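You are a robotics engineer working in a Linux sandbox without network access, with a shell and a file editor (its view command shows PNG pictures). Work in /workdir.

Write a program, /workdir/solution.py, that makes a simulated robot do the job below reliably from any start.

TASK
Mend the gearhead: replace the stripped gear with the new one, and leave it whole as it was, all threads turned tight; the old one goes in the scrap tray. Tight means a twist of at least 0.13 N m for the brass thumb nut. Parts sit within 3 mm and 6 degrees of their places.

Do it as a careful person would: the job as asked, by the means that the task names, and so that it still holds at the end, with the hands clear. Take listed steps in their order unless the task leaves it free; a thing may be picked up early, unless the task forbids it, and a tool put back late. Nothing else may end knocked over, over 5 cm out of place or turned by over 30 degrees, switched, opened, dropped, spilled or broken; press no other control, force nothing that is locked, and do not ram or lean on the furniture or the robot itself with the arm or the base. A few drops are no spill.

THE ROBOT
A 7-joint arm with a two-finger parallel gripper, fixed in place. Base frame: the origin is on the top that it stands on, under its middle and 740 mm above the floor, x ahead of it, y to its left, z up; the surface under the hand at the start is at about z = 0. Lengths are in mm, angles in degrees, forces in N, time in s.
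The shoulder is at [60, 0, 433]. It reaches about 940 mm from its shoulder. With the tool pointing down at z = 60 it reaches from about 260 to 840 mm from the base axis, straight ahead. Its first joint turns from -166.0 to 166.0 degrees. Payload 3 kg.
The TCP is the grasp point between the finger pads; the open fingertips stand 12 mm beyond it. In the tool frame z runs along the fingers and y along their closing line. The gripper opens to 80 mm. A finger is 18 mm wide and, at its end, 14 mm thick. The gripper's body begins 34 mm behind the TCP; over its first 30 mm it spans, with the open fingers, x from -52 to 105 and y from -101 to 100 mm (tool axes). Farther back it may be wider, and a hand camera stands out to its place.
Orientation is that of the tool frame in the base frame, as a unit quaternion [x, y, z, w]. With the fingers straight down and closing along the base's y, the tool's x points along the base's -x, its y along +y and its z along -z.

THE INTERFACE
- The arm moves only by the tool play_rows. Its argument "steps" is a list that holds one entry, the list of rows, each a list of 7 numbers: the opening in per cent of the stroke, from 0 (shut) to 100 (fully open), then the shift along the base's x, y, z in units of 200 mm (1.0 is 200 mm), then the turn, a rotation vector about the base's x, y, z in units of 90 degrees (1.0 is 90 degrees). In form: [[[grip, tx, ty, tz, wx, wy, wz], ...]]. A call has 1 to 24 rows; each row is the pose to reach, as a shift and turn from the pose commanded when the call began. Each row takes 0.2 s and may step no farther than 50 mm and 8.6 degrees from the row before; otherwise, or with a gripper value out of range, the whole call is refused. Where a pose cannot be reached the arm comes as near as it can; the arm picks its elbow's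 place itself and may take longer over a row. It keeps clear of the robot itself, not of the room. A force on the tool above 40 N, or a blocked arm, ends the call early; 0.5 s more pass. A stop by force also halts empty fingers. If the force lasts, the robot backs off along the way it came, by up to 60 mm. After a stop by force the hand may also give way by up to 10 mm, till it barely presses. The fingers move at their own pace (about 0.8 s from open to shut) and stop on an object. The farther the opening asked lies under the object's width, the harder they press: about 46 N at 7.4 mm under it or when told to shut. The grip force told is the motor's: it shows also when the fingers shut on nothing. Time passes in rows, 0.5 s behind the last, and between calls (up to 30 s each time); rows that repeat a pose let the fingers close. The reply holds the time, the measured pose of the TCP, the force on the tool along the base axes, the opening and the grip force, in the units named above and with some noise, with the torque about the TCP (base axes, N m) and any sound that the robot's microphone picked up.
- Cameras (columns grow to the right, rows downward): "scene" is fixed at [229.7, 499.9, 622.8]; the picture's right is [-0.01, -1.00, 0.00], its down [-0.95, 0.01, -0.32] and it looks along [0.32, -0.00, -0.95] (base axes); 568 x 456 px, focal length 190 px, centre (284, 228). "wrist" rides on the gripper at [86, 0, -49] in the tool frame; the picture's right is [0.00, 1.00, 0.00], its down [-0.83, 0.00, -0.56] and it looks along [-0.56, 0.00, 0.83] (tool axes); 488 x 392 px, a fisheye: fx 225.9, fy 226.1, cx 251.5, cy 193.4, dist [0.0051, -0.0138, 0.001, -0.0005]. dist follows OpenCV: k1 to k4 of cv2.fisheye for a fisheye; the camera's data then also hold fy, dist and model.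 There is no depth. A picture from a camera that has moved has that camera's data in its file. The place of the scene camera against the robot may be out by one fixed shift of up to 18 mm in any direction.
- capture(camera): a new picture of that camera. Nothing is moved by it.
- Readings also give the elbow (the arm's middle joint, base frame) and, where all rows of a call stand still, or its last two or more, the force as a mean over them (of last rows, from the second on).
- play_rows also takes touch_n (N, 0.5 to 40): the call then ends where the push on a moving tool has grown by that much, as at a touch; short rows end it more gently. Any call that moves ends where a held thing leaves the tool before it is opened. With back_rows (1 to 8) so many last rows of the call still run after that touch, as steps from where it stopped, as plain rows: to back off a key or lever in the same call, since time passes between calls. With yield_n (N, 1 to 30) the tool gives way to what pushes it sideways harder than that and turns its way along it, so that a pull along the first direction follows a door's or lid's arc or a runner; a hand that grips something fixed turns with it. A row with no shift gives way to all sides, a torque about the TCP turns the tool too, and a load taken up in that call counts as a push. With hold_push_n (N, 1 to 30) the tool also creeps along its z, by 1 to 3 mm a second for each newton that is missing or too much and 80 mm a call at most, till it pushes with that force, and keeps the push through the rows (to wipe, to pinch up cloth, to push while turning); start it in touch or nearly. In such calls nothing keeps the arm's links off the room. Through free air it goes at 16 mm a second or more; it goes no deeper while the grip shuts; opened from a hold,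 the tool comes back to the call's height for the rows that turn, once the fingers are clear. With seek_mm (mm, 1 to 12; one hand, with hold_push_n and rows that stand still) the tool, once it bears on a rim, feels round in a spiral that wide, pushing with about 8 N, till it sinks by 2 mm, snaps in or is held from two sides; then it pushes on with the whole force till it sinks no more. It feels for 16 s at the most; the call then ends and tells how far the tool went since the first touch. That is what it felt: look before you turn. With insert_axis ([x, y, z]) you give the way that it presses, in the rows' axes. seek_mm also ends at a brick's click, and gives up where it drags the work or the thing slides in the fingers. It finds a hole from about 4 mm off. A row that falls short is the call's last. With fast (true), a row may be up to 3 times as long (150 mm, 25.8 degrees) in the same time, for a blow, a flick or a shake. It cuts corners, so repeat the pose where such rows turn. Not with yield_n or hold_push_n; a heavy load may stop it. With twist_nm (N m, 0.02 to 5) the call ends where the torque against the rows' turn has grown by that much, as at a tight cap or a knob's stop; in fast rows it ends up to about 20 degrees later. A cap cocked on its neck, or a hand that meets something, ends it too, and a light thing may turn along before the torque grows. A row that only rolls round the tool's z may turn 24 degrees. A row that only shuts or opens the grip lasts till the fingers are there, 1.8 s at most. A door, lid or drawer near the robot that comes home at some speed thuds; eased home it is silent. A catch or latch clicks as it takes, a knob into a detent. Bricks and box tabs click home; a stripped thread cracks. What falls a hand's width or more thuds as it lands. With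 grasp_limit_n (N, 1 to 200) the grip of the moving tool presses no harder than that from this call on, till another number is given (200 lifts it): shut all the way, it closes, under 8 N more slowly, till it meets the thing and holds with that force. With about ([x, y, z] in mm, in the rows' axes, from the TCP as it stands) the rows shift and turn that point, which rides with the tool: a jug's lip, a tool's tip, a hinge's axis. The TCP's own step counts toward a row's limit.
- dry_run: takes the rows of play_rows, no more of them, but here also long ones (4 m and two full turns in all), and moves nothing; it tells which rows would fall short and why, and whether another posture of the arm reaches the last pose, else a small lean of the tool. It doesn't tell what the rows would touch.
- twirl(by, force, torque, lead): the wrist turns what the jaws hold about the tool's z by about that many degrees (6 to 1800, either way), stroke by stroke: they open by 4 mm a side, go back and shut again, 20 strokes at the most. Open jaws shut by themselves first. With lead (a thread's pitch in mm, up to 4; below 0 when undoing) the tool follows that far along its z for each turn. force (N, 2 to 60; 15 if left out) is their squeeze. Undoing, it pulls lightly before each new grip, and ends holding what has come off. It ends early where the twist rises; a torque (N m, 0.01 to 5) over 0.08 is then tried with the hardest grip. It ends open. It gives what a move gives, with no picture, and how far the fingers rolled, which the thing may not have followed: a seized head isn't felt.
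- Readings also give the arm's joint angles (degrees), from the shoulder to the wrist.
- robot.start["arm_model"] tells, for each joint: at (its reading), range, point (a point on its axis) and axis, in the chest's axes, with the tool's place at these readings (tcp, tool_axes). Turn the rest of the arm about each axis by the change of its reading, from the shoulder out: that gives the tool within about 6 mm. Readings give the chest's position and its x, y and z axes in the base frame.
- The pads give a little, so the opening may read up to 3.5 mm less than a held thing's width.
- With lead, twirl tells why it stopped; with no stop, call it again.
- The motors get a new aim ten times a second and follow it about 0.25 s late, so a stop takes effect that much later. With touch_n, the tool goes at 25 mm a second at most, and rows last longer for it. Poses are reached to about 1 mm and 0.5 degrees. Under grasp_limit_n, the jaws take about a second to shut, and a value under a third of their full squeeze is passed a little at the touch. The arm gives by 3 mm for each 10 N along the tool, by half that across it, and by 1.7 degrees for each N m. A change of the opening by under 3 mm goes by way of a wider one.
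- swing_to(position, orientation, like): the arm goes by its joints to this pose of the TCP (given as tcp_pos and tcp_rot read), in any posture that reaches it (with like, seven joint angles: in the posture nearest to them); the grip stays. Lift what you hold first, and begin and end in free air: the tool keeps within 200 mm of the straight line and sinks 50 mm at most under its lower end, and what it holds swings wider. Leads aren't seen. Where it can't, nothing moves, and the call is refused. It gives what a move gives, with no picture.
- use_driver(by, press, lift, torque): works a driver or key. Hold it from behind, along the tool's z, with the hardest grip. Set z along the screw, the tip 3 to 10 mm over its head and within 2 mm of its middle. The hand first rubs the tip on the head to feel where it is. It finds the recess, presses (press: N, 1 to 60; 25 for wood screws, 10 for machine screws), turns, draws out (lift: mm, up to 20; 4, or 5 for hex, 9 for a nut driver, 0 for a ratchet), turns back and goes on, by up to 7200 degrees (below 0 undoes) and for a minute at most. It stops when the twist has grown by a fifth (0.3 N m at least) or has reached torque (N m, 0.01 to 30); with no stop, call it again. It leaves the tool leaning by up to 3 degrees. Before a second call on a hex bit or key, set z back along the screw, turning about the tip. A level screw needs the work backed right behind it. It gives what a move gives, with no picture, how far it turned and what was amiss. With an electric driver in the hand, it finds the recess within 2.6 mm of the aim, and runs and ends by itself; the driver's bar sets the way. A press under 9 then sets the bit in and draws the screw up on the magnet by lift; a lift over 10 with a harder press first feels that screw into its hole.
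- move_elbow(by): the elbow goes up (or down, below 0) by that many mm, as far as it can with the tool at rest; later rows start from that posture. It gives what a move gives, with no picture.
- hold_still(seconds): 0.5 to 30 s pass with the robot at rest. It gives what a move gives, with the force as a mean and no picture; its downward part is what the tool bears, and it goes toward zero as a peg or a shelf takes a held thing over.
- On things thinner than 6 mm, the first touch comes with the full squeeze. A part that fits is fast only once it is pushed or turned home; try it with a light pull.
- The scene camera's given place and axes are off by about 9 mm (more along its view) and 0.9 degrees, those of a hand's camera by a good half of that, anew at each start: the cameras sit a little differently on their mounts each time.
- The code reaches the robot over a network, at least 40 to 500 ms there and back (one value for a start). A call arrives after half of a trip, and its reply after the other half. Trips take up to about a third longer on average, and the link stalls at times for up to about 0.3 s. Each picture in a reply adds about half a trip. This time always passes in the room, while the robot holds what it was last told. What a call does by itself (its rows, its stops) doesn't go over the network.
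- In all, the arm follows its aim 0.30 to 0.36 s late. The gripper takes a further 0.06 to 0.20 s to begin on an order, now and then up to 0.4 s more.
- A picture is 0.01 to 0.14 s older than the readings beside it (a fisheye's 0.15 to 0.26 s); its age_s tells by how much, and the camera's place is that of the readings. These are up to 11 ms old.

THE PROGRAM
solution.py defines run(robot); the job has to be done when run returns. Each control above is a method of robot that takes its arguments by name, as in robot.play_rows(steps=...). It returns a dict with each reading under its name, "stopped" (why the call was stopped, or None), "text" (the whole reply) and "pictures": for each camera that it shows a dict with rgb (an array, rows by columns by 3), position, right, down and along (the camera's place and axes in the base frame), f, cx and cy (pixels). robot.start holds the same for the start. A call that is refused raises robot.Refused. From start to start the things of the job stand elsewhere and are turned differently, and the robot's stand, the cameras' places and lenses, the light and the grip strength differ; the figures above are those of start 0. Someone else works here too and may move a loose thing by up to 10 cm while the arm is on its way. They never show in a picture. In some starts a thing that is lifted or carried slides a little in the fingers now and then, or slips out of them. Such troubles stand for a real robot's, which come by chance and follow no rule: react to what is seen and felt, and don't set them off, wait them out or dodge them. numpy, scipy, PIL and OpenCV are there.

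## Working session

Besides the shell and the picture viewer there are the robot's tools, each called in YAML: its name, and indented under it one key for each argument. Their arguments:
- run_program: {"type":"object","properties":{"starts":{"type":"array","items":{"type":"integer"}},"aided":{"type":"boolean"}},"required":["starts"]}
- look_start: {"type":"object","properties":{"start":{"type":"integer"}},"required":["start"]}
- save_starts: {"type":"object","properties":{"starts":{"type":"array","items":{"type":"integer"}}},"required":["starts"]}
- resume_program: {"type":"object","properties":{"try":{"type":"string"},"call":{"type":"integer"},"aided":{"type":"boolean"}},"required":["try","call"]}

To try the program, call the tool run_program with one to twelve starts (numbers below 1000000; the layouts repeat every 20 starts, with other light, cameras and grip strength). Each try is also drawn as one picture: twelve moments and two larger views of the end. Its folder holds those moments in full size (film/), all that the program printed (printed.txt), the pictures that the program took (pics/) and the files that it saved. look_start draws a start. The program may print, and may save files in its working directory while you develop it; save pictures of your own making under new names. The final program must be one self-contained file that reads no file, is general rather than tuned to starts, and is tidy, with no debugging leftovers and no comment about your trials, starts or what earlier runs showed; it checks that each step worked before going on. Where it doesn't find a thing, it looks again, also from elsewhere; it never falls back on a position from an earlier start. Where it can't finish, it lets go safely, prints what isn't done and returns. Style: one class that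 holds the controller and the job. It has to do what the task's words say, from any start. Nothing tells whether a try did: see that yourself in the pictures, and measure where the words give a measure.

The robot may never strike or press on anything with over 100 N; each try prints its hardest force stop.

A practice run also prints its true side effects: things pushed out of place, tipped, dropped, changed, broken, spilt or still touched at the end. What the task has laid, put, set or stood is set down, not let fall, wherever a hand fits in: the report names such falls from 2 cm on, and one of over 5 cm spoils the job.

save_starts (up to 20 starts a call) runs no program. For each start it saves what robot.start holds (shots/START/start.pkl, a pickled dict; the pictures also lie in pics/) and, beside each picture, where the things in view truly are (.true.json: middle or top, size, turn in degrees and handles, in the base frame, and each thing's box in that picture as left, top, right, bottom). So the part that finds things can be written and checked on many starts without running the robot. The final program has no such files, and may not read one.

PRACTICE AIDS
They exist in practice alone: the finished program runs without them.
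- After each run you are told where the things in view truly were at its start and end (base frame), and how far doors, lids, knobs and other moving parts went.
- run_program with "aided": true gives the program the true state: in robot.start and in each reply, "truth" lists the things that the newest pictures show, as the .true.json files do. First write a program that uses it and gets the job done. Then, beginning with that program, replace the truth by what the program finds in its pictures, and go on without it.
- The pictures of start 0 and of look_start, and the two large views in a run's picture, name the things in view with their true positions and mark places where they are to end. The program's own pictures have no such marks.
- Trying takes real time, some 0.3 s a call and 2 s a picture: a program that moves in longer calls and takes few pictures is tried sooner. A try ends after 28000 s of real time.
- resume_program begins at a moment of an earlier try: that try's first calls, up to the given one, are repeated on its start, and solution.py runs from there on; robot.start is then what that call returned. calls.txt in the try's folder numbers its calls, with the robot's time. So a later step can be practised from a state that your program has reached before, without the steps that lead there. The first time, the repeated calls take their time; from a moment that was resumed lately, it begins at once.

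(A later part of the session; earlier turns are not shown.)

```bash
cd /workdir && cat src/p3_vision.py
```

```text
# ---------------------------------------------------------------- pictures

def camera_pose(view, mount=None):
    """The camera's pose, corrected for the way it sits on its mount."""
    mount = view["mount"] if mount is None else mount
    return view["given"] @ frame(mount[:3], mount[3:])


def project(view, points, camera=None):
    """Where points lie in the picture."""
    camera = camera_pose(view) if camera is None else camera
    local = (points - camera[:3, 3]) @ camera[:3, :3]
    if view.get("model") == "fisheye":
        radius = np.hypot(local[..., 0], local[..., 1]) + 1e-9
        angle = np.arctan2(radius, local[..., 2])
        scale = angle * np.polyval([*view["dist"][::-1], 1], np.minimum(angle, 1.5) ** 2) / radius
    else:
        scale = 1 / np.maximum(local[..., 2], 1e-3)
    return local[..., :2] * scale[..., None] * (view["f"], view.get("fy", view["f"])) + (view["cx"], view["cy"])


def pick(image, pixels):
    pixels = np.clip(pixels, -9, 9999).astype(np.float32)
    return cv2.remap(image, pixels.reshape(len(pixels), -1, 2), None, cv2.INTER_LINEAR).reshape(pixels.shape[:-1])


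def make_view(picture, mount, tint=None, around=(0, 0, 0), reach=800):
    """A picture with its cues: brightness and colours, all taken against those of the table."""
    view = dict(picture, mount=mount, given=np.eye(4), blockers=[], fingers=[])
    left, _, right = np.linalg.svd(np.array([picture["right"], picture["down"], picture["along"]], float).T)
    view["given"][:3, :3], view["given"][:3, 3] = left @ right, picture["position"]
    rgb = np.asarray(picture["rgb"], np.float32)
    view["linear"] = (rgb / 255) ** 2.2
    lit = cv2.blur(rgb.max(axis=2), (3, 3)) > 9
    view["inside"] = cv2.erode(cv2.morphologyEx(lit.astype(np.float32), cv2.MORPH_CLOSE, np.ones((25, 25))),
                               np.ones((7, 7)), borderValue=0)
    view["open"] = view["inside"].copy()
    if view.get("model") == "fisheye":
        view["open"][int(view["cy"] + 0.27 * view["f"]):] = 0
    red, green, blue = np.log(cv2.GaussianBlur(rgb, (0, 0), 0.7) + 4).transpose(2, 0, 1)
    colours = (red + green) / 2 - blue, red - green
    ground = project(view, grid_round(around, reach, 8))
    ground = ground[pick(view["open"], ground) > 0.9].round().astype(int)[:, ::-1].T
    samples = np.stack([image[tuple(ground)] for image in (green, *colours)], axis=1)
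    if tint is None:
        grey = samples[(np.abs(samples[:, 1:]) < (0.25, 0.15)).all(axis=1) & (samples[:, 0] > np.log(60)), 1:]
        modes = grey[::len(grey) // 100 + 1] if len(grey) else np.zeros((1, 2))
        tint = max(modes, key=lambda mode: (norm(grey - mode, axis=1) < 0.02).sum())
    table = samples[norm(samples[:, 1:] - tint, axis=1) < 0.025, 0]
    bright = green - np.float32(np.median(table if len(table) > 20 else green))
    yellow, red = colours[0] - np.float32(tint[0]), colours[1] - np.float32(tint[1])
    view.update(tint=tint, bright=bright, red=red.clip(0, 1),
                brass=ramp(yellow, 0.09, 0.26) * ramp(red, 0.6, 0.4) * ramp(red, -0.08, -0.02),
                grey=ramp(np.hypot(yellow, red), 0.12, 0.06) * ramp(bright, 0.35, 0.2),
                cream=ramp(yellow + red / 2, 0.015, 0.1) * ramp(yellow, 0.3, 0.2) * ramp(red, -0.03, 0.0),
                plain=(ramp(np.hypot(yellow, red), 0.06, 0.035)
                       * ramp(cv2.morphologyEx(bright, cv2.MORPH_GRADIENT, np.ones((3, 3))), 0.11, 0.06)),
                paper=ramp(bright, 0.0, 0.2) * ramp(yellow, 0.015, 0.045) * ramp(yellow, 0.3, 0.2))
    view["bare"] = view["plain"] * ramp(np.abs(bright), 0.5, 0.35)
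    return view


def ramp(value, low, high):
    return np.clip((value - low) / (high - low), 0, 1)


def grid_round(centre, reach, step):
    offsets = np.arange(-reach, reach + step / 2, step)
    return np.stack(np.meshgrid(offsets, offsets, [0.0]), axis=-1)[:, :, 0] + centre


def below(pose):
    """The point of the table under a pose."""
    return pose[:3, 3] * (1, 1, 0)


def layer(views, cue, points):
    """The cue's mean at these points over the views that show them, and the number of those views."""
    total = count = 0
    for view in views:
        pixels = project(view, points)
        shown = (pick(view["open"], pixels) > 0.9) & ~hidden(points, camera_pose(view)[:3, 3], view["blockers"])
        total, count = total + pick(view[cue], pixels) * shown, count + shown
    return (total / np.maximum(count, 1)).astype(np.float32), count


def search(views, marks, centre, reach, step, yaws=(0,), most=1):
    """The best matches of the marks at a centre's height and round it, as (score, level pose), the best first."""
    margin = int(max(norm(np.vstack(mark[1:3])[:, :2], axis=1).max() for mark in marks) / step) + 2
    grid = grid_round(centre, (int(reach / step) + margin) * step, step)
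    size = len(grid) - 2 * margin
    layers = {}

    def mean(cue, points):
        total = np.zeros((size, size), np.float32)
        for x, y, z in points:
            if (cue, z) not in layers:
                layers[cue, z] = layer(views, cue, grid + (0, 0, z))[0]
            column, row = margin + round(x / step), margin + round(y / step)
            total += layers[cue, z][row:row + size, column:column + size]
        return total / max(len(points), 1)

    best, best_yaw = np.zeros((size, size), np.float32), np.zeros((size, size))
    for yaw in yaws:
        score, turn = 1, level(yaw=yaw)
        for cue, on, off, low, high in marks:
            contrast = (mean(cue, apply(turn, on)) - mean(cue, apply(turn, off)) - low) / (high - low)
            score = score * np.tanh(1.5 * contrast.clip(min=0))
        best_yaw[score > best] = yaw
        best = np.maximum(best, score)
    grid, matches = grid[margin:-margin, margin:-margin], []
    for _ in range(most):
        at = np.unravel_index(best.argmax(), best.shape)
        matches.append((float(best[at]), level(*grid[at], best_yaw[at])))
        best[norm(grid - grid[at], axis=-1) < margin * step] = 0
    return matches


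def visible_edges(view, thing, pose):
    """The thing's edges, in its own frame, that this view should show."""
    eye, points = camera_pose(view)[:3, 3], apply(pose, thing["edges"][:, :3])
    blocked = hidden(points, eye, view["blockers"] + view["fingers"] + placed(pose, thing["bumps"]))
    return thing["edges"][~blocked & (pick(view["inside"], project(view, points)) > 0.9)]


def nearest_edges(view, edges, pose, reach):
    """For each edge point: the picture's edge found across it within reach pixels, its normal, its distance."""
    pixels = project(view, apply(pose, edges[:, :3]))
    along = project(view, apply(pose, edges[:, :3] + 0.1 * edges[:, 3:])) - pixels
    along /= norm(along, axis=1, keepdims=True) + 1e-12
    across = along[:, ::-1] * (-1, 1)
    steps = np.arange(-reach - 1, reach + 1.01, 0.25)
    probes = pixels[:, None] + steps[:, None] * across[:, None]
    profile = sum(np.stack([pick(channel, probes + side * along[:, None]) for channel in cv2.split(view["linear"])],
                           axis=-1) for side in (-1, 0, 1)) / 3
    slope, steps = norm(profile[:, 8:] - profile[:, :-8], axis=2), steps[4:-4]
    peaks = np.zeros(slope.shape, bool)
    peaks[:, 1:-1] = (slope[:, 1:-1] >= slope[:, 2:]) & (slope[:, 1:-1] > slope[:, :-2])
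    contrast = slope / (norm(profile[:, 4:-4], axis=2) + 0.01)
    merit = peaks * (contrast > 0.1) * np.sqrt(slope) * np.exp(-0.5 * (steps / reach) ** 2)
    chosen = merit.argmax(axis=1)
    weights = (slope - 0.8 * slope[np.arange(len(slope)), chosen][:, None]).clip(min=0)
    weights *= np.abs(steps - steps[chosen][:, None]) < 1.3
    offset = (weights @ steps) / (weights.sum(axis=1) + 1e-12)
    offset[merit.max(axis=1) <= 0] = np.inf
    return pixels + offset.clip(-99, 99)[:, None] * across, across, offset


def fit(views, thing, pose, free, reaches=(4, 2, 2), calibrate=False, seen_at=None):
    """Moves a pose along the free ones of its six axes till the thing's edges lie on those of the pictures.

    Gives the share of the edges that do so, and the pose. To calibrate, the hand camera's mount is moved too;
    seen_at then holds the pose that each view by itself suggests.
    """
    mount, count = views[0]["mount"], len(free)
    weights = np.r_[np.full(count, 0.03), (0.05, 0.05, 0.05, 0.4, 0.4, 0.4) if calibrate else []]

    def moved(values):
        step = np.zeros(6)
        step[list(free)] = values[:count]
        return pose @ frame(step[:3], step[3:]), values[count:] if calibrate else None

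    def misfit(values):
        trial, trial_mount = moved(values)
        return np.concatenate([((project(view, apply(trial, points), camera_pose(view, trial_mount)) - pixels)
                                * across).sum(axis=1) for view, points, pixels, across in pairs] + [weights * values])

    for reach in (*reaches, None):
        pairs, offsets = [], [np.array([np.inf])]
        for view, seen in zip(views, seen_at or [pose] * len(views)):
            edges = visible_edges(view, thing, seen)
            if len(edges):
                pixels, across, offset = nearest_edges(view, edges, seen, reach or 2)
                found = np.isfinite(offset)
                pairs.append((view, edges[found, :3], pixels[found], across[found]))
                offsets.append(offset)
        if reach is None or not pairs:
            return float(np.exp(-0.5 * (np.concatenate(offsets) / 0.7) ** 2).mean()), pose
        start = np.r_[np.zeros(count), mount if calibrate else []]
        pose, new_mount = moved(least_squares(misfit, start + 1e-3, loss="soft_l1" if seen_at else "cauchy",
                                              f_scale=reach / 6, max_nfev=30 if seen_at else 12, x_scale="jac").x)
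        seen_at = None
        if calibrate:
            mount[:] = new_mount


def resting(part, middle, floor, tilt, azimuth=0.0):
    """The pose of a round part that lies on a floor at this tilt, its widest drum's middle over a given place."""
    pose = level(yaw=azimuth) @ lean(tilt)
    lowest = apply(pose, part["points"])[:, 2].min()
    return shifted(pose, np.r_[middle[:2] - middle_of(part, pose)[:2], floor - lowest])


def middle_of(part, pose):
    return apply(pose, part["middle"])


def patch(view, part, middle, spare):
    """The lines of sight round a place, with the part's hue and the brightness that the picture has on them."""
    camera = camera_pose(view)
    eye = camera[:3, 3]
    sight = (middle - eye) / norm(middle - eye)
    right = np.cross(camera[:3, 1], sight)
    right /= norm(right)
    offsets = np.linspace(-1, 1, 64) * (part["size"] + spare)
    points = lattice(offsets, offsets, [0])
    points = middle + points[norm(points, axis=1) <= offsets[-1]] @ np.array([right, np.cross(sight, right), sight])
    pixels = project(view, points, camera)
    shown = ((pick(view["inside"], pixels) > 0.9) & ~hidden(points - 2 * part["size"] * sight, eye, view["blockers"])
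             & ~hidden(points + 0.1 * (points - eye), eye, view["fingers"]))
    return eye, (points - eye)[shown], pick(view[part["hue"]], pixels)[shown], pick(view["bright"], pixels)[shown]


def faces(part, pose, eye, rays):
    """Which face of a round part each ray meets: 0 none, 1 the bore, then an end and a side for each drum."""
    (ex, ey, ez), (dx, dy, dz) = apply(inv(pose), eye), (rays @ pose[:3, :3] + 1e-9).T
    flat, dot = dx * dx + dy * dy, ex * dx + ey * dy
    nearest, face = np.full(len(rays), np.inf), np.zeros(len(rays), int)
    for index, (radius, bottom, top) in enumerate(part["drums"]):
        half = np.sqrt((dot * dot - flat * (ex * ex + ey * ey - radius ** 2)).clip(min=0))
        ends = (bottom - ez) / dz, (top - ez) / dz
        end, side = np.minimum(*ends), (-dot - half) / flat
        enter = np.maximum(end, side)
        hit = (enter < np.minimum(np.maximum(*ends), (half - dot) / flat)) & (enter < nearest)
        bore = np.hypot(ex + enter * dx, ey + enter * dy) < BORE
        nearest[hit], face[hit] = enter[hit], np.where(bore, 1, 2 + 2 * index + (side > end))[hit]
    return face


def likeness(patches, part, pose):
    """How much of the patches' hue and shading a round part at this pose accounts for, from 0 to 1."""
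    total = 0.0
    for eye, rays, hue, bright in patches:
        face = faces(part, pose, eye, rays)
        if 0 < np.count_nonzero(face) < len(face):
            outline = (face > 0) - np.mean(face > 0)
            total += 2 * max(outline @ hue, 0) ** 2 / (outline @ outline * (hue.var() + 0.002) * len(hue))
            shade = np.bincount(face, bright - bright.mean()) ** 2 / np.maximum(np.bincount(face), 1)
            total += shade.sum() / ((bright.var() + 0.001) * len(bright))
    return total / (3 * len(patches))


def climb(merit, values, steps, halvings):
    """Pattern search. Gives the greatest merit found and its values."""
    values, steps = np.array(values, float), np.diag(np.array(steps, float))
    best = merit(values)
    for _ in range(halvings + 1):
        for _ in range(12):
            before = best
            for step in (*steps, *-steps):
                trial = merit(values + step)
                if trial > best:
                    best, values = trial, values + step
            if best == before:
                break
        steps = steps / 2
    return best, values


def track(views, part, pose, axes=(0, 1)):
    """Shifts a round part along these base axes to where it is seen. Gives its likeness and pose there."""
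    patches, axes = [patch(view, part, middle_of(part, pose), 7) for view in views], np.eye(3)[list(axes)]
    score, shift = climb(lambda by: likeness(patches, part, shifted(pose, by @ axes)), [0] * len(axes),
                         [2] * len(axes), 4)
    return score, shifted(pose, shift @ axes)


def measure_resting(views, part, middle, floor):
    """Tries each way in which a round part can lie near this place. Gives the best one's likeness and pose."""
    def merit(values):
        x, y, tilt, azimuth = values
        return likeness(patches, part, resting(part, np.array([x, y]), floor, tilt, azimuth))

    middle = np.r_[middle[:2], floor] + part["middle"]
    patches = [patch(view, part, middle, 14) for view in views]
    _, middle[:2] = climb(lambda place: merit((*place, 0, 0)), middle[:2], (4, 4), 1)
    patches = [patch(view, part, middle, 7) for view in views]
    results = []
    for tilt in part["rests"]:
        if tilt % 180 == 0:
            score, place = climb(lambda place: merit((*place, tilt, 0)), middle[:2], (2, 2), 3)
            results.append((score + 0.015 * (tilt == 0), (*place, tilt, 0)))
            continue
        rough = [climb(lambda place: merit((*place, tilt, azimuth)), middle[:2], (2, 2), 0) + (azimuth,)
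                 for azimuth in range(0, 360, 30)]
        for _, place, azimuth in ranked(rough)[:2]:
            score, (x, y, azimuth) = climb(lambda values: merit((*values[:2], tilt, values[2])),
                                           (*place, azimuth), (1, 1, 10), 2)
            results.append((score, (x, y, tilt, azimuth)))
    score, (x, y, tilt, azimuth) = max(results)
    return score, resting(part, np.array([x, y]), floor, tilt, azimuth)


def measure_leaning(views, part, middle):
    """The likeness and pose of a round part near this place, whatever it may lean on."""
    def posed(values):
        return level(*values[:3], values[4]) @ lean(values[3]) @ frame(np.negative(part["middle"]))

    def merit(values):
        return likeness(patches, part, posed(values))

    patches = [patch(view, part, middle, 16) for view in views]
    rough = ranked(climb(merit, (*middle, tilt, azimuth), (3, 3, 5, 15, 20), 0)
                   for tilt in (30, 90, 150) for azimuth in range(0, 360, 60))
    patches = [patch(view, part, rough[0][1][:3], 7) for view in views]
    score, values = ranked(climb(merit, values, (1.5, 1.5, 2, 8, 10), 2) for _, values in rough[:4])[0]
    return score, posed(values)


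def right_way_round(views, gear, pose):
    """A gear's outline is the same either way up; its pinion is the end that shows twelve teeth."""
    evidence = 0.0
    for view in views:
        eye = apply(inv(pose), camera_pose(view)[:3, 3])
        for end in (-1, 1):
            rings = [(ring(8.6, end * z, 96), ring(1, 0, 96)) for z in (8, 11, 14)] + [(ring(8.2, end * 17, 96), (0, 0, end))]
            for points, normal in rings:
                points = points + gear["middle"]
                sight = (eye - points) / norm(eye - points, axis=1, keepdims=True)
                shown = ((sight * normal).sum(axis=1) > 0.4) & ~hidden(points + 3 * sight, eye, gear["solids"][1:2])
                bright = pick(view["bright"], project(view, apply(pose, points)))
                ripple = np.abs(bright - (np.roll(bright, 4) + np.roll(bright, -4)) / 2).clip(max=0.15)
                evidence += end * (ripple - 0.056)[shown & np.roll(shown, 4) & np.roll(shown, -4)].sum()
    return upside_down(gear, pose) if evidence > 0 else pose


def upside_down(gear, pose):
    return pose @ frame(2 * np.array(gear["middle"]), (180, 0, 0))
```

```bash
cd /workdir && sed -n 1,480p src/p4_job.py
```

```text
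# ---------------------------------------------------------------- the controller and the job

class Mender:
    """Moves the arm, keeps track of the things and does the job. A step that fails raises RuntimeError."""

    def __init__(self, robot):
        self.robot = robot
        self.read(robot.start)
        self.opening = self.width
        self.arm = robot.start["arm_model"]
        self.shoulder = np.add(robot.start["chest position"], self.arm["point"][1])
        self.mount, self.tint = np.zeros(6), None
        self.head, self.fixed, self.table, self.taken = None, list(ARM_BASE), None, []
        self.things = [dict(thing, pose=None, sure=False) for thing in (COVER, TRAY, LEAFLET, OLD_GEAR, NEW_GEAR, *NUTS)]
        self.cover, self.tray, self.leaflet, self.old_gear, self.new_gear, *self.nuts = self.things
        self.held = self.hold = self.hold_seen = self.held_width = None
        self.chosen, self.failed = None, []

    # ------------------------------------------------------------ moving

    def read(self, reply):
        self.tool = frame(reply["tcp_pos"], Rotation.from_quat(reply["tcp_rot"]).as_rotvec(degrees=True))
        self.width, self.joints = reply["width"], reply["joint angles"]
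        self.force = np.array(reply.get("mean force", reply["ft_force"]))
        self.twist = reply["torque"][2]

    def rows(self, start, poses, openings):
        return [[float(np.clip(opening / 0.8, 0, 100)), *((pose[:3, 3] - start[:3, 3]) / 200).tolist(),
                 *(turn_of(pose @ inv(start)) / 90).tolist()] for pose, opening in zip(poses, openings)]

    def call(self, rows, **options):
        """Plays one call's rows. Gives the reason if it was stopped."""
        reply = self.robot.play_rows(steps=[rows], **options)
        self.read(reply)
        if self.held and self.width < self.held_width - 5:
            part, self.held = self.held, None
            over_gearhead = norm(below(self.tool) - below(self.head)) < 170
            part["pose"] = raised(self.home(part), part["mouth"]) if over_gearhead else level(*below(self.tool))
            raise RuntimeError(f"the {part['name']} has left the fingers")
        return reply["stopped"]

    def play(self, poses, **options):
        """Takes the tool through these poses. Gives the reason if it was stopped."""
        start = self.tool
        while poses:
            count = 1
            while count < min(len(poses), 24) and norm(turn_of(poses[count] @ inv(start))) < 170:
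                count += 1
            batch, poses = poses[:count], poses[count:]
            stopped = self.call(self.rows(start, batch, [self.opening] * count), **options)
            if stopped:
                return stopped
            start = batch[-1]
            astray = norm(self.tool[:3, 3] - start[:3, 3]) > 15 or norm(turn_of(self.tool @ inv(start))) > 8
            if astray and "hold_push_n" not in options:
                raise RuntimeError("the arm fell short of a pose")
        return None

    def move(self, goal, step=45.0):
        """A straight move through free air."""
        if stopped := self.play(steps_between(self.tool, goal, step) + [goal]):
            raise RuntimeError(stopped)

    def settle(self, goal, within=1.0):
        """Takes out what is left between the tool's measured pose and a goal close by."""
        if norm(self.tool[:3, 3] - goal[:3, 3]) > within or norm(turn_of(goal @ inv(self.tool))) > within:
            self.move(goal)

    def come_down(self, goal):
        """Reaches a pose from above in stages; each corrects the last while the joints' play stays on one side."""
        for height in (14, 6, 0):
            if self.tool[2, 3] > goal[2, 3] + height + 3 or not height:
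                self.move(raised(goal, height), 20)

    def creep(self, goal, touch, step=4.0):
        """A slow straight move that ends at a touch. Tells whether it did."""
        return bool(self.play(steps_between(self.tool, goal, step), touch_n=touch))

    def set_fingers(self, opening, **options):
        self.opening = opening
        self.call(self.rows(self.tool, [self.tool] * 3, [opening] * 3), **options)

    def wrist_of(self, tool):
        """About where the wrist's middle is, seen from the shoulder."""
        along = tool[:3, 2]
        behind = tool[:3, 3] - WRIST_BACK * along - self.shoulder
        forearm = np.r_[behind[:2] / norm(behind[:2]), -0.6]
        outward = forearm - (forearm @ along) * along
        return behind - WRIST_OFFSET * outward / norm(outward)

    def roll_of(self, tool):
        """About what the last joint reads with the tool at this pose."""
        return wrap(heading(self.wrist_of(tool)) + 180 - yaw_and_lean(tool)[0] + 45) - 45

    def at_roll(self, position, roll):
        return pointing_down(position, heading(position - self.shoulder) + 180 - roll)

    def obstacles(self, but=None):
        return self.fixed + [solid for thing in self.things if thing["pose"] is not None and thing is not but
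                             and thing is not self.held for solid in placed(thing["pose"], thing["solids"])]

    def room(self, tool, obstacles, opening=None):
        """The clearance of the wrist, the hand and what it holds with the tool at this pose.

        The table's height is known best, so the clearance above it counts threefold.
        """
        wrist = self.shoulder + self.wrist_of(tool)
        housing = wrist + np.outer(WRIST_SPAN, np.cross(tool[:3, 3] - wrist, tool[:3, 2]) / WRIST_OFFSET)
        points = np.vstack([HAND_BODY, finger_points(opening or max(self.opening, self.width))])
        if self.held:
            points = np.vstack([points, apply(self.hold, self.held["points"])])
        points = apply(tool, points)
        return min(clearance(points, obstacles), clearance(housing, obstacles) - WRIST_RADIUS,
                   3 * (points[:len(HAND_BODY), 2].min() - 1))

    def can_reach(self, tool):
        """Whether the arm's length and the ranges of its last joints allow a pose."""
        wrist = self.wrist_of(tool)
        span, out = norm(wrist), norm(wrist[:2])
        if not WRIST_REACH[0] < span < WRIST_REACH[1]:
            return False
        sag = np.degrees(np.arccos((span ** 2 + FOREARM ** 2 - UPPER_ARM ** 2) / (2 * span * FOREARM)))
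        bend = heading((out, wrist[2])) - sag + heading((tool[:2, 2] @ wrist[:2] / out, -tool[2, 2]))
        return bend > WRIST_BEND and WRIST_ROLL[0] < self.roll_of(tool) < WRIST_ROLL[1]

    def within_reach(self, pose):
        """The pose, shifted toward or away from the arm's base as far as the arm's reach calls for."""
        wrist = self.wrist_of(pose)
        low, high = np.sqrt((np.add(WRIST_REACH, (25, -12)) ** 2 - wrist[2] ** 2).clip(min=190 ** 2))
        out = norm(wrist[:2])
        return shifted(pose, np.r_[wrist[:2] / out * (np.clip(out, low, high) - out), 0])

    def climb_from(self, pose, height):
        """The poses from this one up to a height."""
        rise = height - pose[2, 3]
        return [pose] + [self.within_reach(each) for each in steps_between(pose, raised(pose, rise), 30) if rise > 0]

    def route(self, goal, height):
        """Up to a height, round the arm's base, and down to the goal: the poses of these three legs."""
        def polar(pose):
            offset, (yaw, swing) = pose[:3, 3] - self.shoulder, yaw_and_lean(pose)
            return np.r_[heading(offset), norm(offset[:2]), pose[2, 3], yaw, swing]

        up, down = self.climb_from(self.tool, height), self.climb_from(goal, height)[::-1]
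        first, change = polar(up[-1]), polar(down[0]) - polar(up[-1])
        turn = change[0] + self.roll_of(up[-1]) - self.roll_of(down[0])
        change[3] = turn + wrap(change[3] - turn)
        length = norm([np.radians(change[0]) * (first[1] + max(change[1], 0)), *change[1:3]])
        count = int(max(length / 42, (abs(change[3]) + norm(change[4:])) / 7.9)) + 1
        across = []
        for share in np.arange(1, count) / count:
            azimuth, radius, z, yaw, *swing = first + share * change
            position = np.r_[self.shoulder[:2] + radius * level(yaw=azimuth)[:2, 0], z]
            across.append(self.within_reach(frame(position, swing) @ pointing_down((0, 0, 0), yaw)))
        return up, [up[-1], *across, down[0]], down

    def follow(self, way):
        poses = [pose for start, end in zip(way, way[1:]) for pose in steps_between(start, end)]
        if stopped := self.play(poses + way[-1:] * 2):
            raise RuntimeError(stopped)

    def way_to(self, goal, target=None):
        """The lowest route that keeps clear of all things but the target."""
        obstacles, others = self.obstacles(), self.obstacles(but=target)
        here, there = self.room(self.tool, obstacles), self.room(goal, others)
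        short = norm((goal - self.tool)[:3, 3]) < 100
        for height in (0, 90, 150, 200, 240, 280, 330, 380):
            up, across, down = self.route(goal, height)
            margin = np.clip(min(here, there) - 1, 6, 20) if short and not height else 20
            closely = [pose for start, end in zip(across, across[1:]) for pose in steps_between(start, end, 15)]
            if (all(self.room(pose, obstacles) > margin for pose in closely)
                    and all(self.room(pose, obstacles) > min(here, 8) - 3 for pose in up)
                    and all(self.room(pose, others) > np.clip(there, 3, 8) - 3 for pose in down)):
                return up + across[1:], down[1:]
        raise RuntimeError("there is no clear way for the hand")

    def travel(self, goal, opening=None, target=None):
        self.untwist()
        if abs(self.joints[2]) > 2.5 * TWISTED:
            azimuth = heading(self.tool[:3, 3] - self.shoulder)
            upper_arm_upright = np.r_[self.shoulder[:2] + 510 * level(yaw=azimuth)[:2, 0], SAFE_Z]
            self.follow(sum(self.way_to(self.at_roll(upper_arm_upright, self.roll_of(self.tool))), []))
            self.read(self.robot.move_elbow(by=30))
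            self.untwist()
        self.opening = self.opening if opening is None else opening
        over, down = self.way_to(goal, target)
        if len(down) > 2 and len(over) > 3:
            self.follow(over)
            self.untwist()
            over = [self.tool]
        self.follow(over + down)

    def tool_at(self, joints):
        """Where the arm's model has the tool at these readings of the joints."""
        pose = np.eye(4)
        for reading, at, point, axis in zip(joints, self.arm["at"], self.arm["point"], self.arm["axis"]):
            pose = pose @ frame(point, np.multiply(axis, reading - at)) @ frame(np.negative(point))
        return pose @ frame(self.arm["tcp"])

    def untwist(self):
        """The upper arm twists as the hand moves about; this turns it back in steps, with the tool in its place."""
        def misfit(others):
            error = back @ self.tool_at(np.insert(others, 2, twist))
            return np.r_[error[:3, 3], 5 * turn_of(error)]

        goal = self.tool
        for _ in range(6):
            if abs(self.joints[2]) < TWISTED:
                return
            back, twist = inv(self.tool_at(self.joints)), self.joints[2] - np.sign(self.joints[2]) * TWISTED
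            solution = least_squares(misfit, np.delete(self.joints, 2))
            like = np.insert(solution.x, 2, twist)
            sway = norm((back @ self.tool_at((like + self.joints) / 2))[:3, 3])
            if solution.cost > 1 or sway + 5 > self.room(self.tool, self.obstacles()):
                LOG("untwist skipped", self.joints[2], solution.cost, sway)
                return
            before = self.joints
            try:
                self.read(self.robot.swing_to(position=goal[:3, 3].tolist(), like=like.tolist(),
                                              orientation=Rotation.from_matrix(goal[:3, :3]).as_quat().tolist()))
            except self.robot.Refused:
                LOG("untwist refused", self.joints)
                return
            LOG("untwist", before[2], like[2], self.joints[2], norm((self.tool - goal)[:3, 3]))
            if abs(self.joints[2] - before[2]) < 2:
                return

    def best_pose(self, poses, costs, but=None, openings=None, least=12.0):
        """Of the poses that the hand can take and come down to, the cheapest.

        Tight ones cost more, and so do those that are like one at which a step has failed.
        """
        obstacles, best, best_cost = self.obstacles(but), None, np.inf
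        for index in np.argsort(costs):
            pose, cost, opening = poses[index], costs[index], np.broadcast_to(openings, len(poses))[index]
            if cost >= best_cost:
                break
            if not self.can_reach(pose):
                continue
            room = self.room(pose, obstacles, opening)
            cost += 150 * sum(norm((pose - other)[:3, 3]) < 25 and norm(turn_of(pose @ inv(other))) < 25
                              for other in self.failed)
            if room > least and cost + 6 * max(30 - room, 0) < best_cost:
                way_out = self.climb_from(pose @ level(z=-HOVER), SAFE_Z)
                room = min([room] + [self.room(each, obstacles, opening) for each in way_out])
                cost += 6 * max(30 - room, 0)
                if room > least and cost < best_cost:
                    best, best_cost = pose, cost
        self.chosen = best
        return best

    def effort(self, pose):
        return abs(self.roll_of(pose) - self.roll_of(self.tool)) / 4 + max(abs(self.roll_of(pose) + 45) - 110, 0)

    # ------------------------------------------------------------ seeing

    def look(self, around=None):
        picture = self.robot.capture(camera="wrist")["pictures"]["wrist"]
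        view = make_view(picture, self.mount, self.tint, below(self.tool) if around is None else around * (1, 1, 0), 250)
        view.update(fingers=placed(self.tool, finger_solids(self.width)), blockers=self.blockers())
        return view

    def blockers(self):
        """The large things that may hide others."""
        solids = [PLINTH]
        if self.head is not None:
            top = box(-68, 68, -38, 38, 90, 139) if self.in_place(self.cover) else drum(7, 90, SHAFT_TOP_Z, SHAFT_X)
            solids += placed(self.head, [box(-76, 76, -46, 46, 60, GEAR_SEAT_Z), top])
        if self.leaflet["pose"] is not None:
            solids += placed(self.leaflet["pose"], [self.leaflet["solids"][0] - (0, 0, 0, 5)])
        return solids

    def look_at(self, point, height, others=()):
        """A picture of a point from some way above it, and not from where the other views were taken."""
        poses, costs, blockers = [], [], self.blockers()
        for yaw in range(0, 360, 20):
            for ahead in (-55, -10, 35, 90):
                for extra in (0, 50, 110, 180):
                    pose = pointing_down(point + (0, 0, height + extra), yaw) @ level(x=ahead)
                    eye = apply(pose, CAMERA_AT)
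                    if all(norm(eye - view["given"][:3, 3]) > 70 for view in others):
                        poses.append(pose)
                        costs.append(self.effort(pose) + extra / 2 + abs(ahead - (20 if others else -55)) / 4
                                     + 500 * hidden(point + ring(22, 12, 8), eye, blockers).mean())
        pose = self.best_pose(poses, costs, least=20)
        if pose is None:
            return None
        self.travel(pose)
        return self.look(point)

    def find_gearhead(self):
        def guesses(views, centre, reach):
            found = [match for view in views for match in
                     search([view], CLOSED_GEARHEAD["marks"], centre, reach, 4, range(0, 360, 8), 3)]
            return [pose for score, pose in ranked(found)
                    if score > 0.2 and 300 < norm((pose[:3, 3] - self.shoulder)[:2]) < 700][:2]

        def leads():
            pictures = self.robot.start["pictures"].values()
            yield from guesses([make_view(picture, np.zeros(6)) for picture in pictures], self.shoulder * (1, 1, 0), 700)
            for azimuth in sorted(range(-100, 101, 40), key=lambda each: abs(each - heading(self.tool[:3, 3]))):
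                position = np.r_[self.shoulder[:2] + 430 * level(yaw=azimuth)[:2, 0], 400]
                self.travel(self.at_roll(position, 0))
                yield from guesses([self.look()], below(self.tool), 400)

        if not any(self.survey(guess) for guess in leads()):
            raise RuntimeError("the gearhead is not to be seen")

    def survey(self, guess):
        """Looks at the gearhead from all round: that gives its pose, the camera's mount and what stands about."""
        def view_from(roll, ahead, aside, z):
            self.travel(self.at_roll(np.r_[guess[:2, 3], z], roll) @ level(ahead, aside))
            views.append(self.look(below(guess)))

        views, self.tint, self.mount[:] = [], None, 0
        view_from(50, 30, 0, SAFE_Z)
        score, guess = search(views, CLOSED_GEARHEAD["marks"], below(guess), 120, 3, range(0, 360, 5))[0]
        if score < 0.25:
            return False
        self.tint = views[0]["tint"]
        view_from(-55, 30, 70, SAFE_Z)
        view_from(-160, 30, -70, SAFE_Z)
        share, pose = self.calibrate(views, guess)
        LOG("calibrate", share, self.mount)
        if share < 0.7:
            return False
        self.head, self.cover["pose"] = raised(pose, -RIM_Z), pose
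        self.fixed = ARM_BASE + placed(self.head, STAND + [GANTRY])
        self.find_leaflet(views)
        for roll, aside in ((-160, 40), (-55, -40), (50, 0)):
            view_from(roll, 0, aside, 230)
        self.cover["pose"] = fit(views, self.cover, pose, (0, 1, 5), (5, 3, 2, 2), calibrate=True)[1]
        self.head = raised(self.cover["pose"], -RIM_Z)
        self.find_leaflet(views)
        for part in (self.old_gear, *self.nuts):
            part["pose"] = self.home(part)
        for part in (self.cover, *self.nuts):
            part["sure"] = True
        for thing, yaws in ((self.tray, range(0, 180, 6)), (self.new_gear, [0])):
            score, pose = search(views, thing["marks"], below(self.head), 520, 4, yaws)[0]
            thing["pose"] = pose if score > 0.4 else None
        grid = grid_round(below(self.head), 450, 5)
        bare = (layer(views, "bare", grid)[0] > 0.45).astype(np.uint8)
        room = 5 * cv2.distanceTransform(np.pad(bare, 1), cv2.DIST_L2, 5)[1:-1:3, 1:-1:3]
        self.table = grid[::3, ::3][room > 10], room[room > 10]
        return True

    def calibrate(self, views, guess):
        """Fits the cover's pose and the camera's mount together. Gives the share of edges that fit, and the pose."""
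        marks = CLOSED_GEARHEAD["marks"]
        guess = search(views, marks, below(guess), 30, 3, range(0, 360, 3))[0][1]
        yaws = heading(guess[:, 0]) + np.arange(-6, 7, 2)
        rough = [raised(search([view], marks, below(guess), 24, 2, yaws)[0][1], RIM_Z) for view in views]
        fine = [fit([view], self.cover, pose, (0, 1, 2, 5), (6, 4, 2))[1] for view, pose in zip(views, rough)]
        results = []
        for seen_at, reaches in ((fine, (3, 4, 3, 2)), (rough, (6, 5, 3, 2)), (None, (8, 5, 3, 2))):
            self.mount[:] = 0
            share, pose = fit(views, self.cover, raised(guess, RIM_Z), (0, 1, 5), reaches, True, seen_at)
            results.append((share, pose, self.mount.copy()))
        share, pose, self.mount[:] = ranked(results)[0]
        return share, pose

    def find_leaflet(self, views):
        """The leaflet is the one tall thing near the gearhead."""
        def block_views():
            for view in views:
                view["blockers"] = self.blockers()

        self.leaflet["pose"] = None
        block_views()
        score, pose = search(views, self.leaflet["marks"], below(self.head), 450, 7, range(0, 360, 4))[0]
        if score > 0.15:
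            self.leaflet["pose"] = fit(views, self.leaflet, pose, (0, 1, 5), (6, 4, 2))[1]
        block_views()

    def home(self, part):
        return self.head @ part["home"]

    def on_gearhead(self, part):
        return part["pose"] is not None and part is not self.held and part["pose"][2, 3] > 75

    def in_place(self, part):
        """Whether a part is on its pin or stud, or the cover on the case."""
        if not self.on_gearhead(part):
            return False
        off = inv(self.home(part)) @ part["pose"]
        return norm(off[:2, 3]) < 4 and off[2, 3] < (15 if "drums" in part else 1) and tilt_of(off) < 12

    def seated(self, part):
        return self.in_place(part) and part["pose"][2, 3] < part["home"][2, 3] + 0.5

    def floor_at(self, point):
        """The height of what a small part would lie on at this place, but for the gearhead."""
        floors = ((self.tray["pose"], (72, 62), TRAY_FLOOR), (self.head, (101, 61), 10.0),
                  (None if self.on_gearhead(self.cover) else self.cover["pose"], (70, 40), 35.0))
        return max([z for pose, half, z in floors
                    if pose is not None and (np.abs(apply(inv(pose), point)[:2]) < half).all()], default=0.0)

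    def matches(self, view, thing, centre, reach, most):
        """Where a thing shows on the table or on the gearhead, but for the places of things of its hue."""
        yaws = [0] if "drums" in thing else range(0, 360, 6)
        found = search([view], thing["marks"], centre * (1, 1, 0), reach, max(min(thing["size"], 30) / 9, reach / 160),
                       yaws, most + 3)
        found = [match for match in found if norm(self.table[0] - below(match[1]), axis=1).min() < thing["size"] + 70]
        for z in thing["floors"][1:] if norm(centre * (1, 1, 0) - below(self.head)) < reach + 60 else ():
            above = search([view], thing["marks"], below(self.head) + (0, 0, z), 80, min(thing["size"], 30) / 9, yaws, 4)
            found += [match for match in above if (np.abs((inv(self.head) @ match[1])[:2, 3]) < (78, 48)).all()]
        if thing.get("hue") == "brass":
            others = [part["pose"] for part in (self.old_gear, *self.nuts) if part is not thing]
            others += [self.cover["pose"] @ COVER["handle"], self.head @ level(MOTOR_X, 0, GEAR_SEAT_Z)]
            found = [match for match in found if all(norm((match[1] - other)[:3, 3]) > 16 for other in others)]
        return [pose for score, pose in ranked(found)[:most] if score > 0.3]

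    def leads_to(self, thing):
        """Places where a loose thing may be: where it was last, then wherever it shows from farther away."""
        centre, views, leads = below(self.head), [], []
        if thing["pose"] is not None:
            centre = below(thing["pose"])
            yield thing["pose"][:3, 3] if self.on_gearhead(thing) else centre
        for point in (centre, centre, below(self.head), *apply(self.head, ring(230, 0, 6))):
            if view := self.look_at(point, SAFE_Z, views[-2:]):
                views.append(view)
                for pose in self.matches(view, thing, point, 400, 3):
                    if sum(norm(pose[:3, 3] - lead) < 40 for lead in leads) < 2:
                        leads.append(pose[:3, 3])
                        yield leads[-1]

    def locate(self, thing):
        """Finds a part and measures its pose from two sides, unless that is known already."""
        if thing["sure"]:
            return
        results = []
        for point in self.leads_to(thing):
            first = self.look_at(point, thing["size"] + 100)
            guesses = self.matches(first, thing, point, 130, 2) if first else []
            if first and norm(point - self.home(thing)[:3, 3]) < 15:
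                guesses.insert(0, self.home(thing))
            for guess in guesses:
                if second := self.look_at(guess[:3, 3], thing["size"] + 75, [first]):
                    results.append(self.measure([first, second], thing, guess))
                    LOG("locate", thing["name"], results[-1][0], results[-1][1][:3, 3], tilt_of(results[-1][1]))
                    if results[-1][0] > 0.5:
                        thing.update(pose=results[-1][1], sure=True)
                        return
        if not results or ranked(results)[0][0] < 0.38:
            raise RuntimeError(f"the {thing['name']} is not to be seen")
        thing.update(pose=ranked(results)[0][1], sure=True)

    def measure(self, views, part, guess):
        """Gives how well a part near this pose fits two views, and its pose; just its seat's if it is seated."""
        home, high = self.home(part), guess[2, 3] > 75
        if part is self.cover:
            score, pose = ranked(fit(views, part, start, range(6), (8, 5, 3, 2)) for start in [guess] + [home] * int(high))[0]
            if high and abs(pose[2, 3] - RIM_Z) < 2 and tilt_of(pose) < 2.2:
                return fit(views, part, level(*pose[:2, 3], RIM_Z, heading(pose[:, 0])), (0, 1, 5), (3, 2, 2))
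            return score, pose
        results = [measure_resting(views, part, guess[:3, 3], guess[2, 3] if high else self.floor_at(guess[:3, 3]))]
        if norm((guess - home)[:3, 3]) < 20:
            score, pose = ranked(track(views, part, raised(home, up), (0, 1, 2)) for up in (0, 8))[0]
            LOG("  at home", score, (inv(home) @ pose)[:3, 3])
            if pose[2, 3] < home[2, 3] + 3:
                pose = track(views, part, raised(pose, (home - pose)[2, 3]))[1]
            results.append((score + 0.04, pose))
        if ranked(results)[0][0] < 0.7:
            score, pose = measure_leaning(views, part, middle_of(part, ranked(results)[0][1]))
            results.append((score - 0.05, pose))
        LOG("  results", [(round(float(a), 2), round(tilt_of(b))) for a, b in results])
        score, pose = ranked(results)[0]
        if part is self.old_gear and tilt_of(pose) > 90:
            return score, upside_down(part, pose)
        return score, right_way_round(views, part, pose) if part is self.new_gear else pose

    def sighting(self, part, view):
        """Checks that a part is still where it was measured, and corrects its place."""
        if "drums" in part:
            score, pose = track([view], part, part["pose"])
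        else:
            score, pose = fit([view], part, part["pose"], (0, 1, 5), (3, 2, 2))
```

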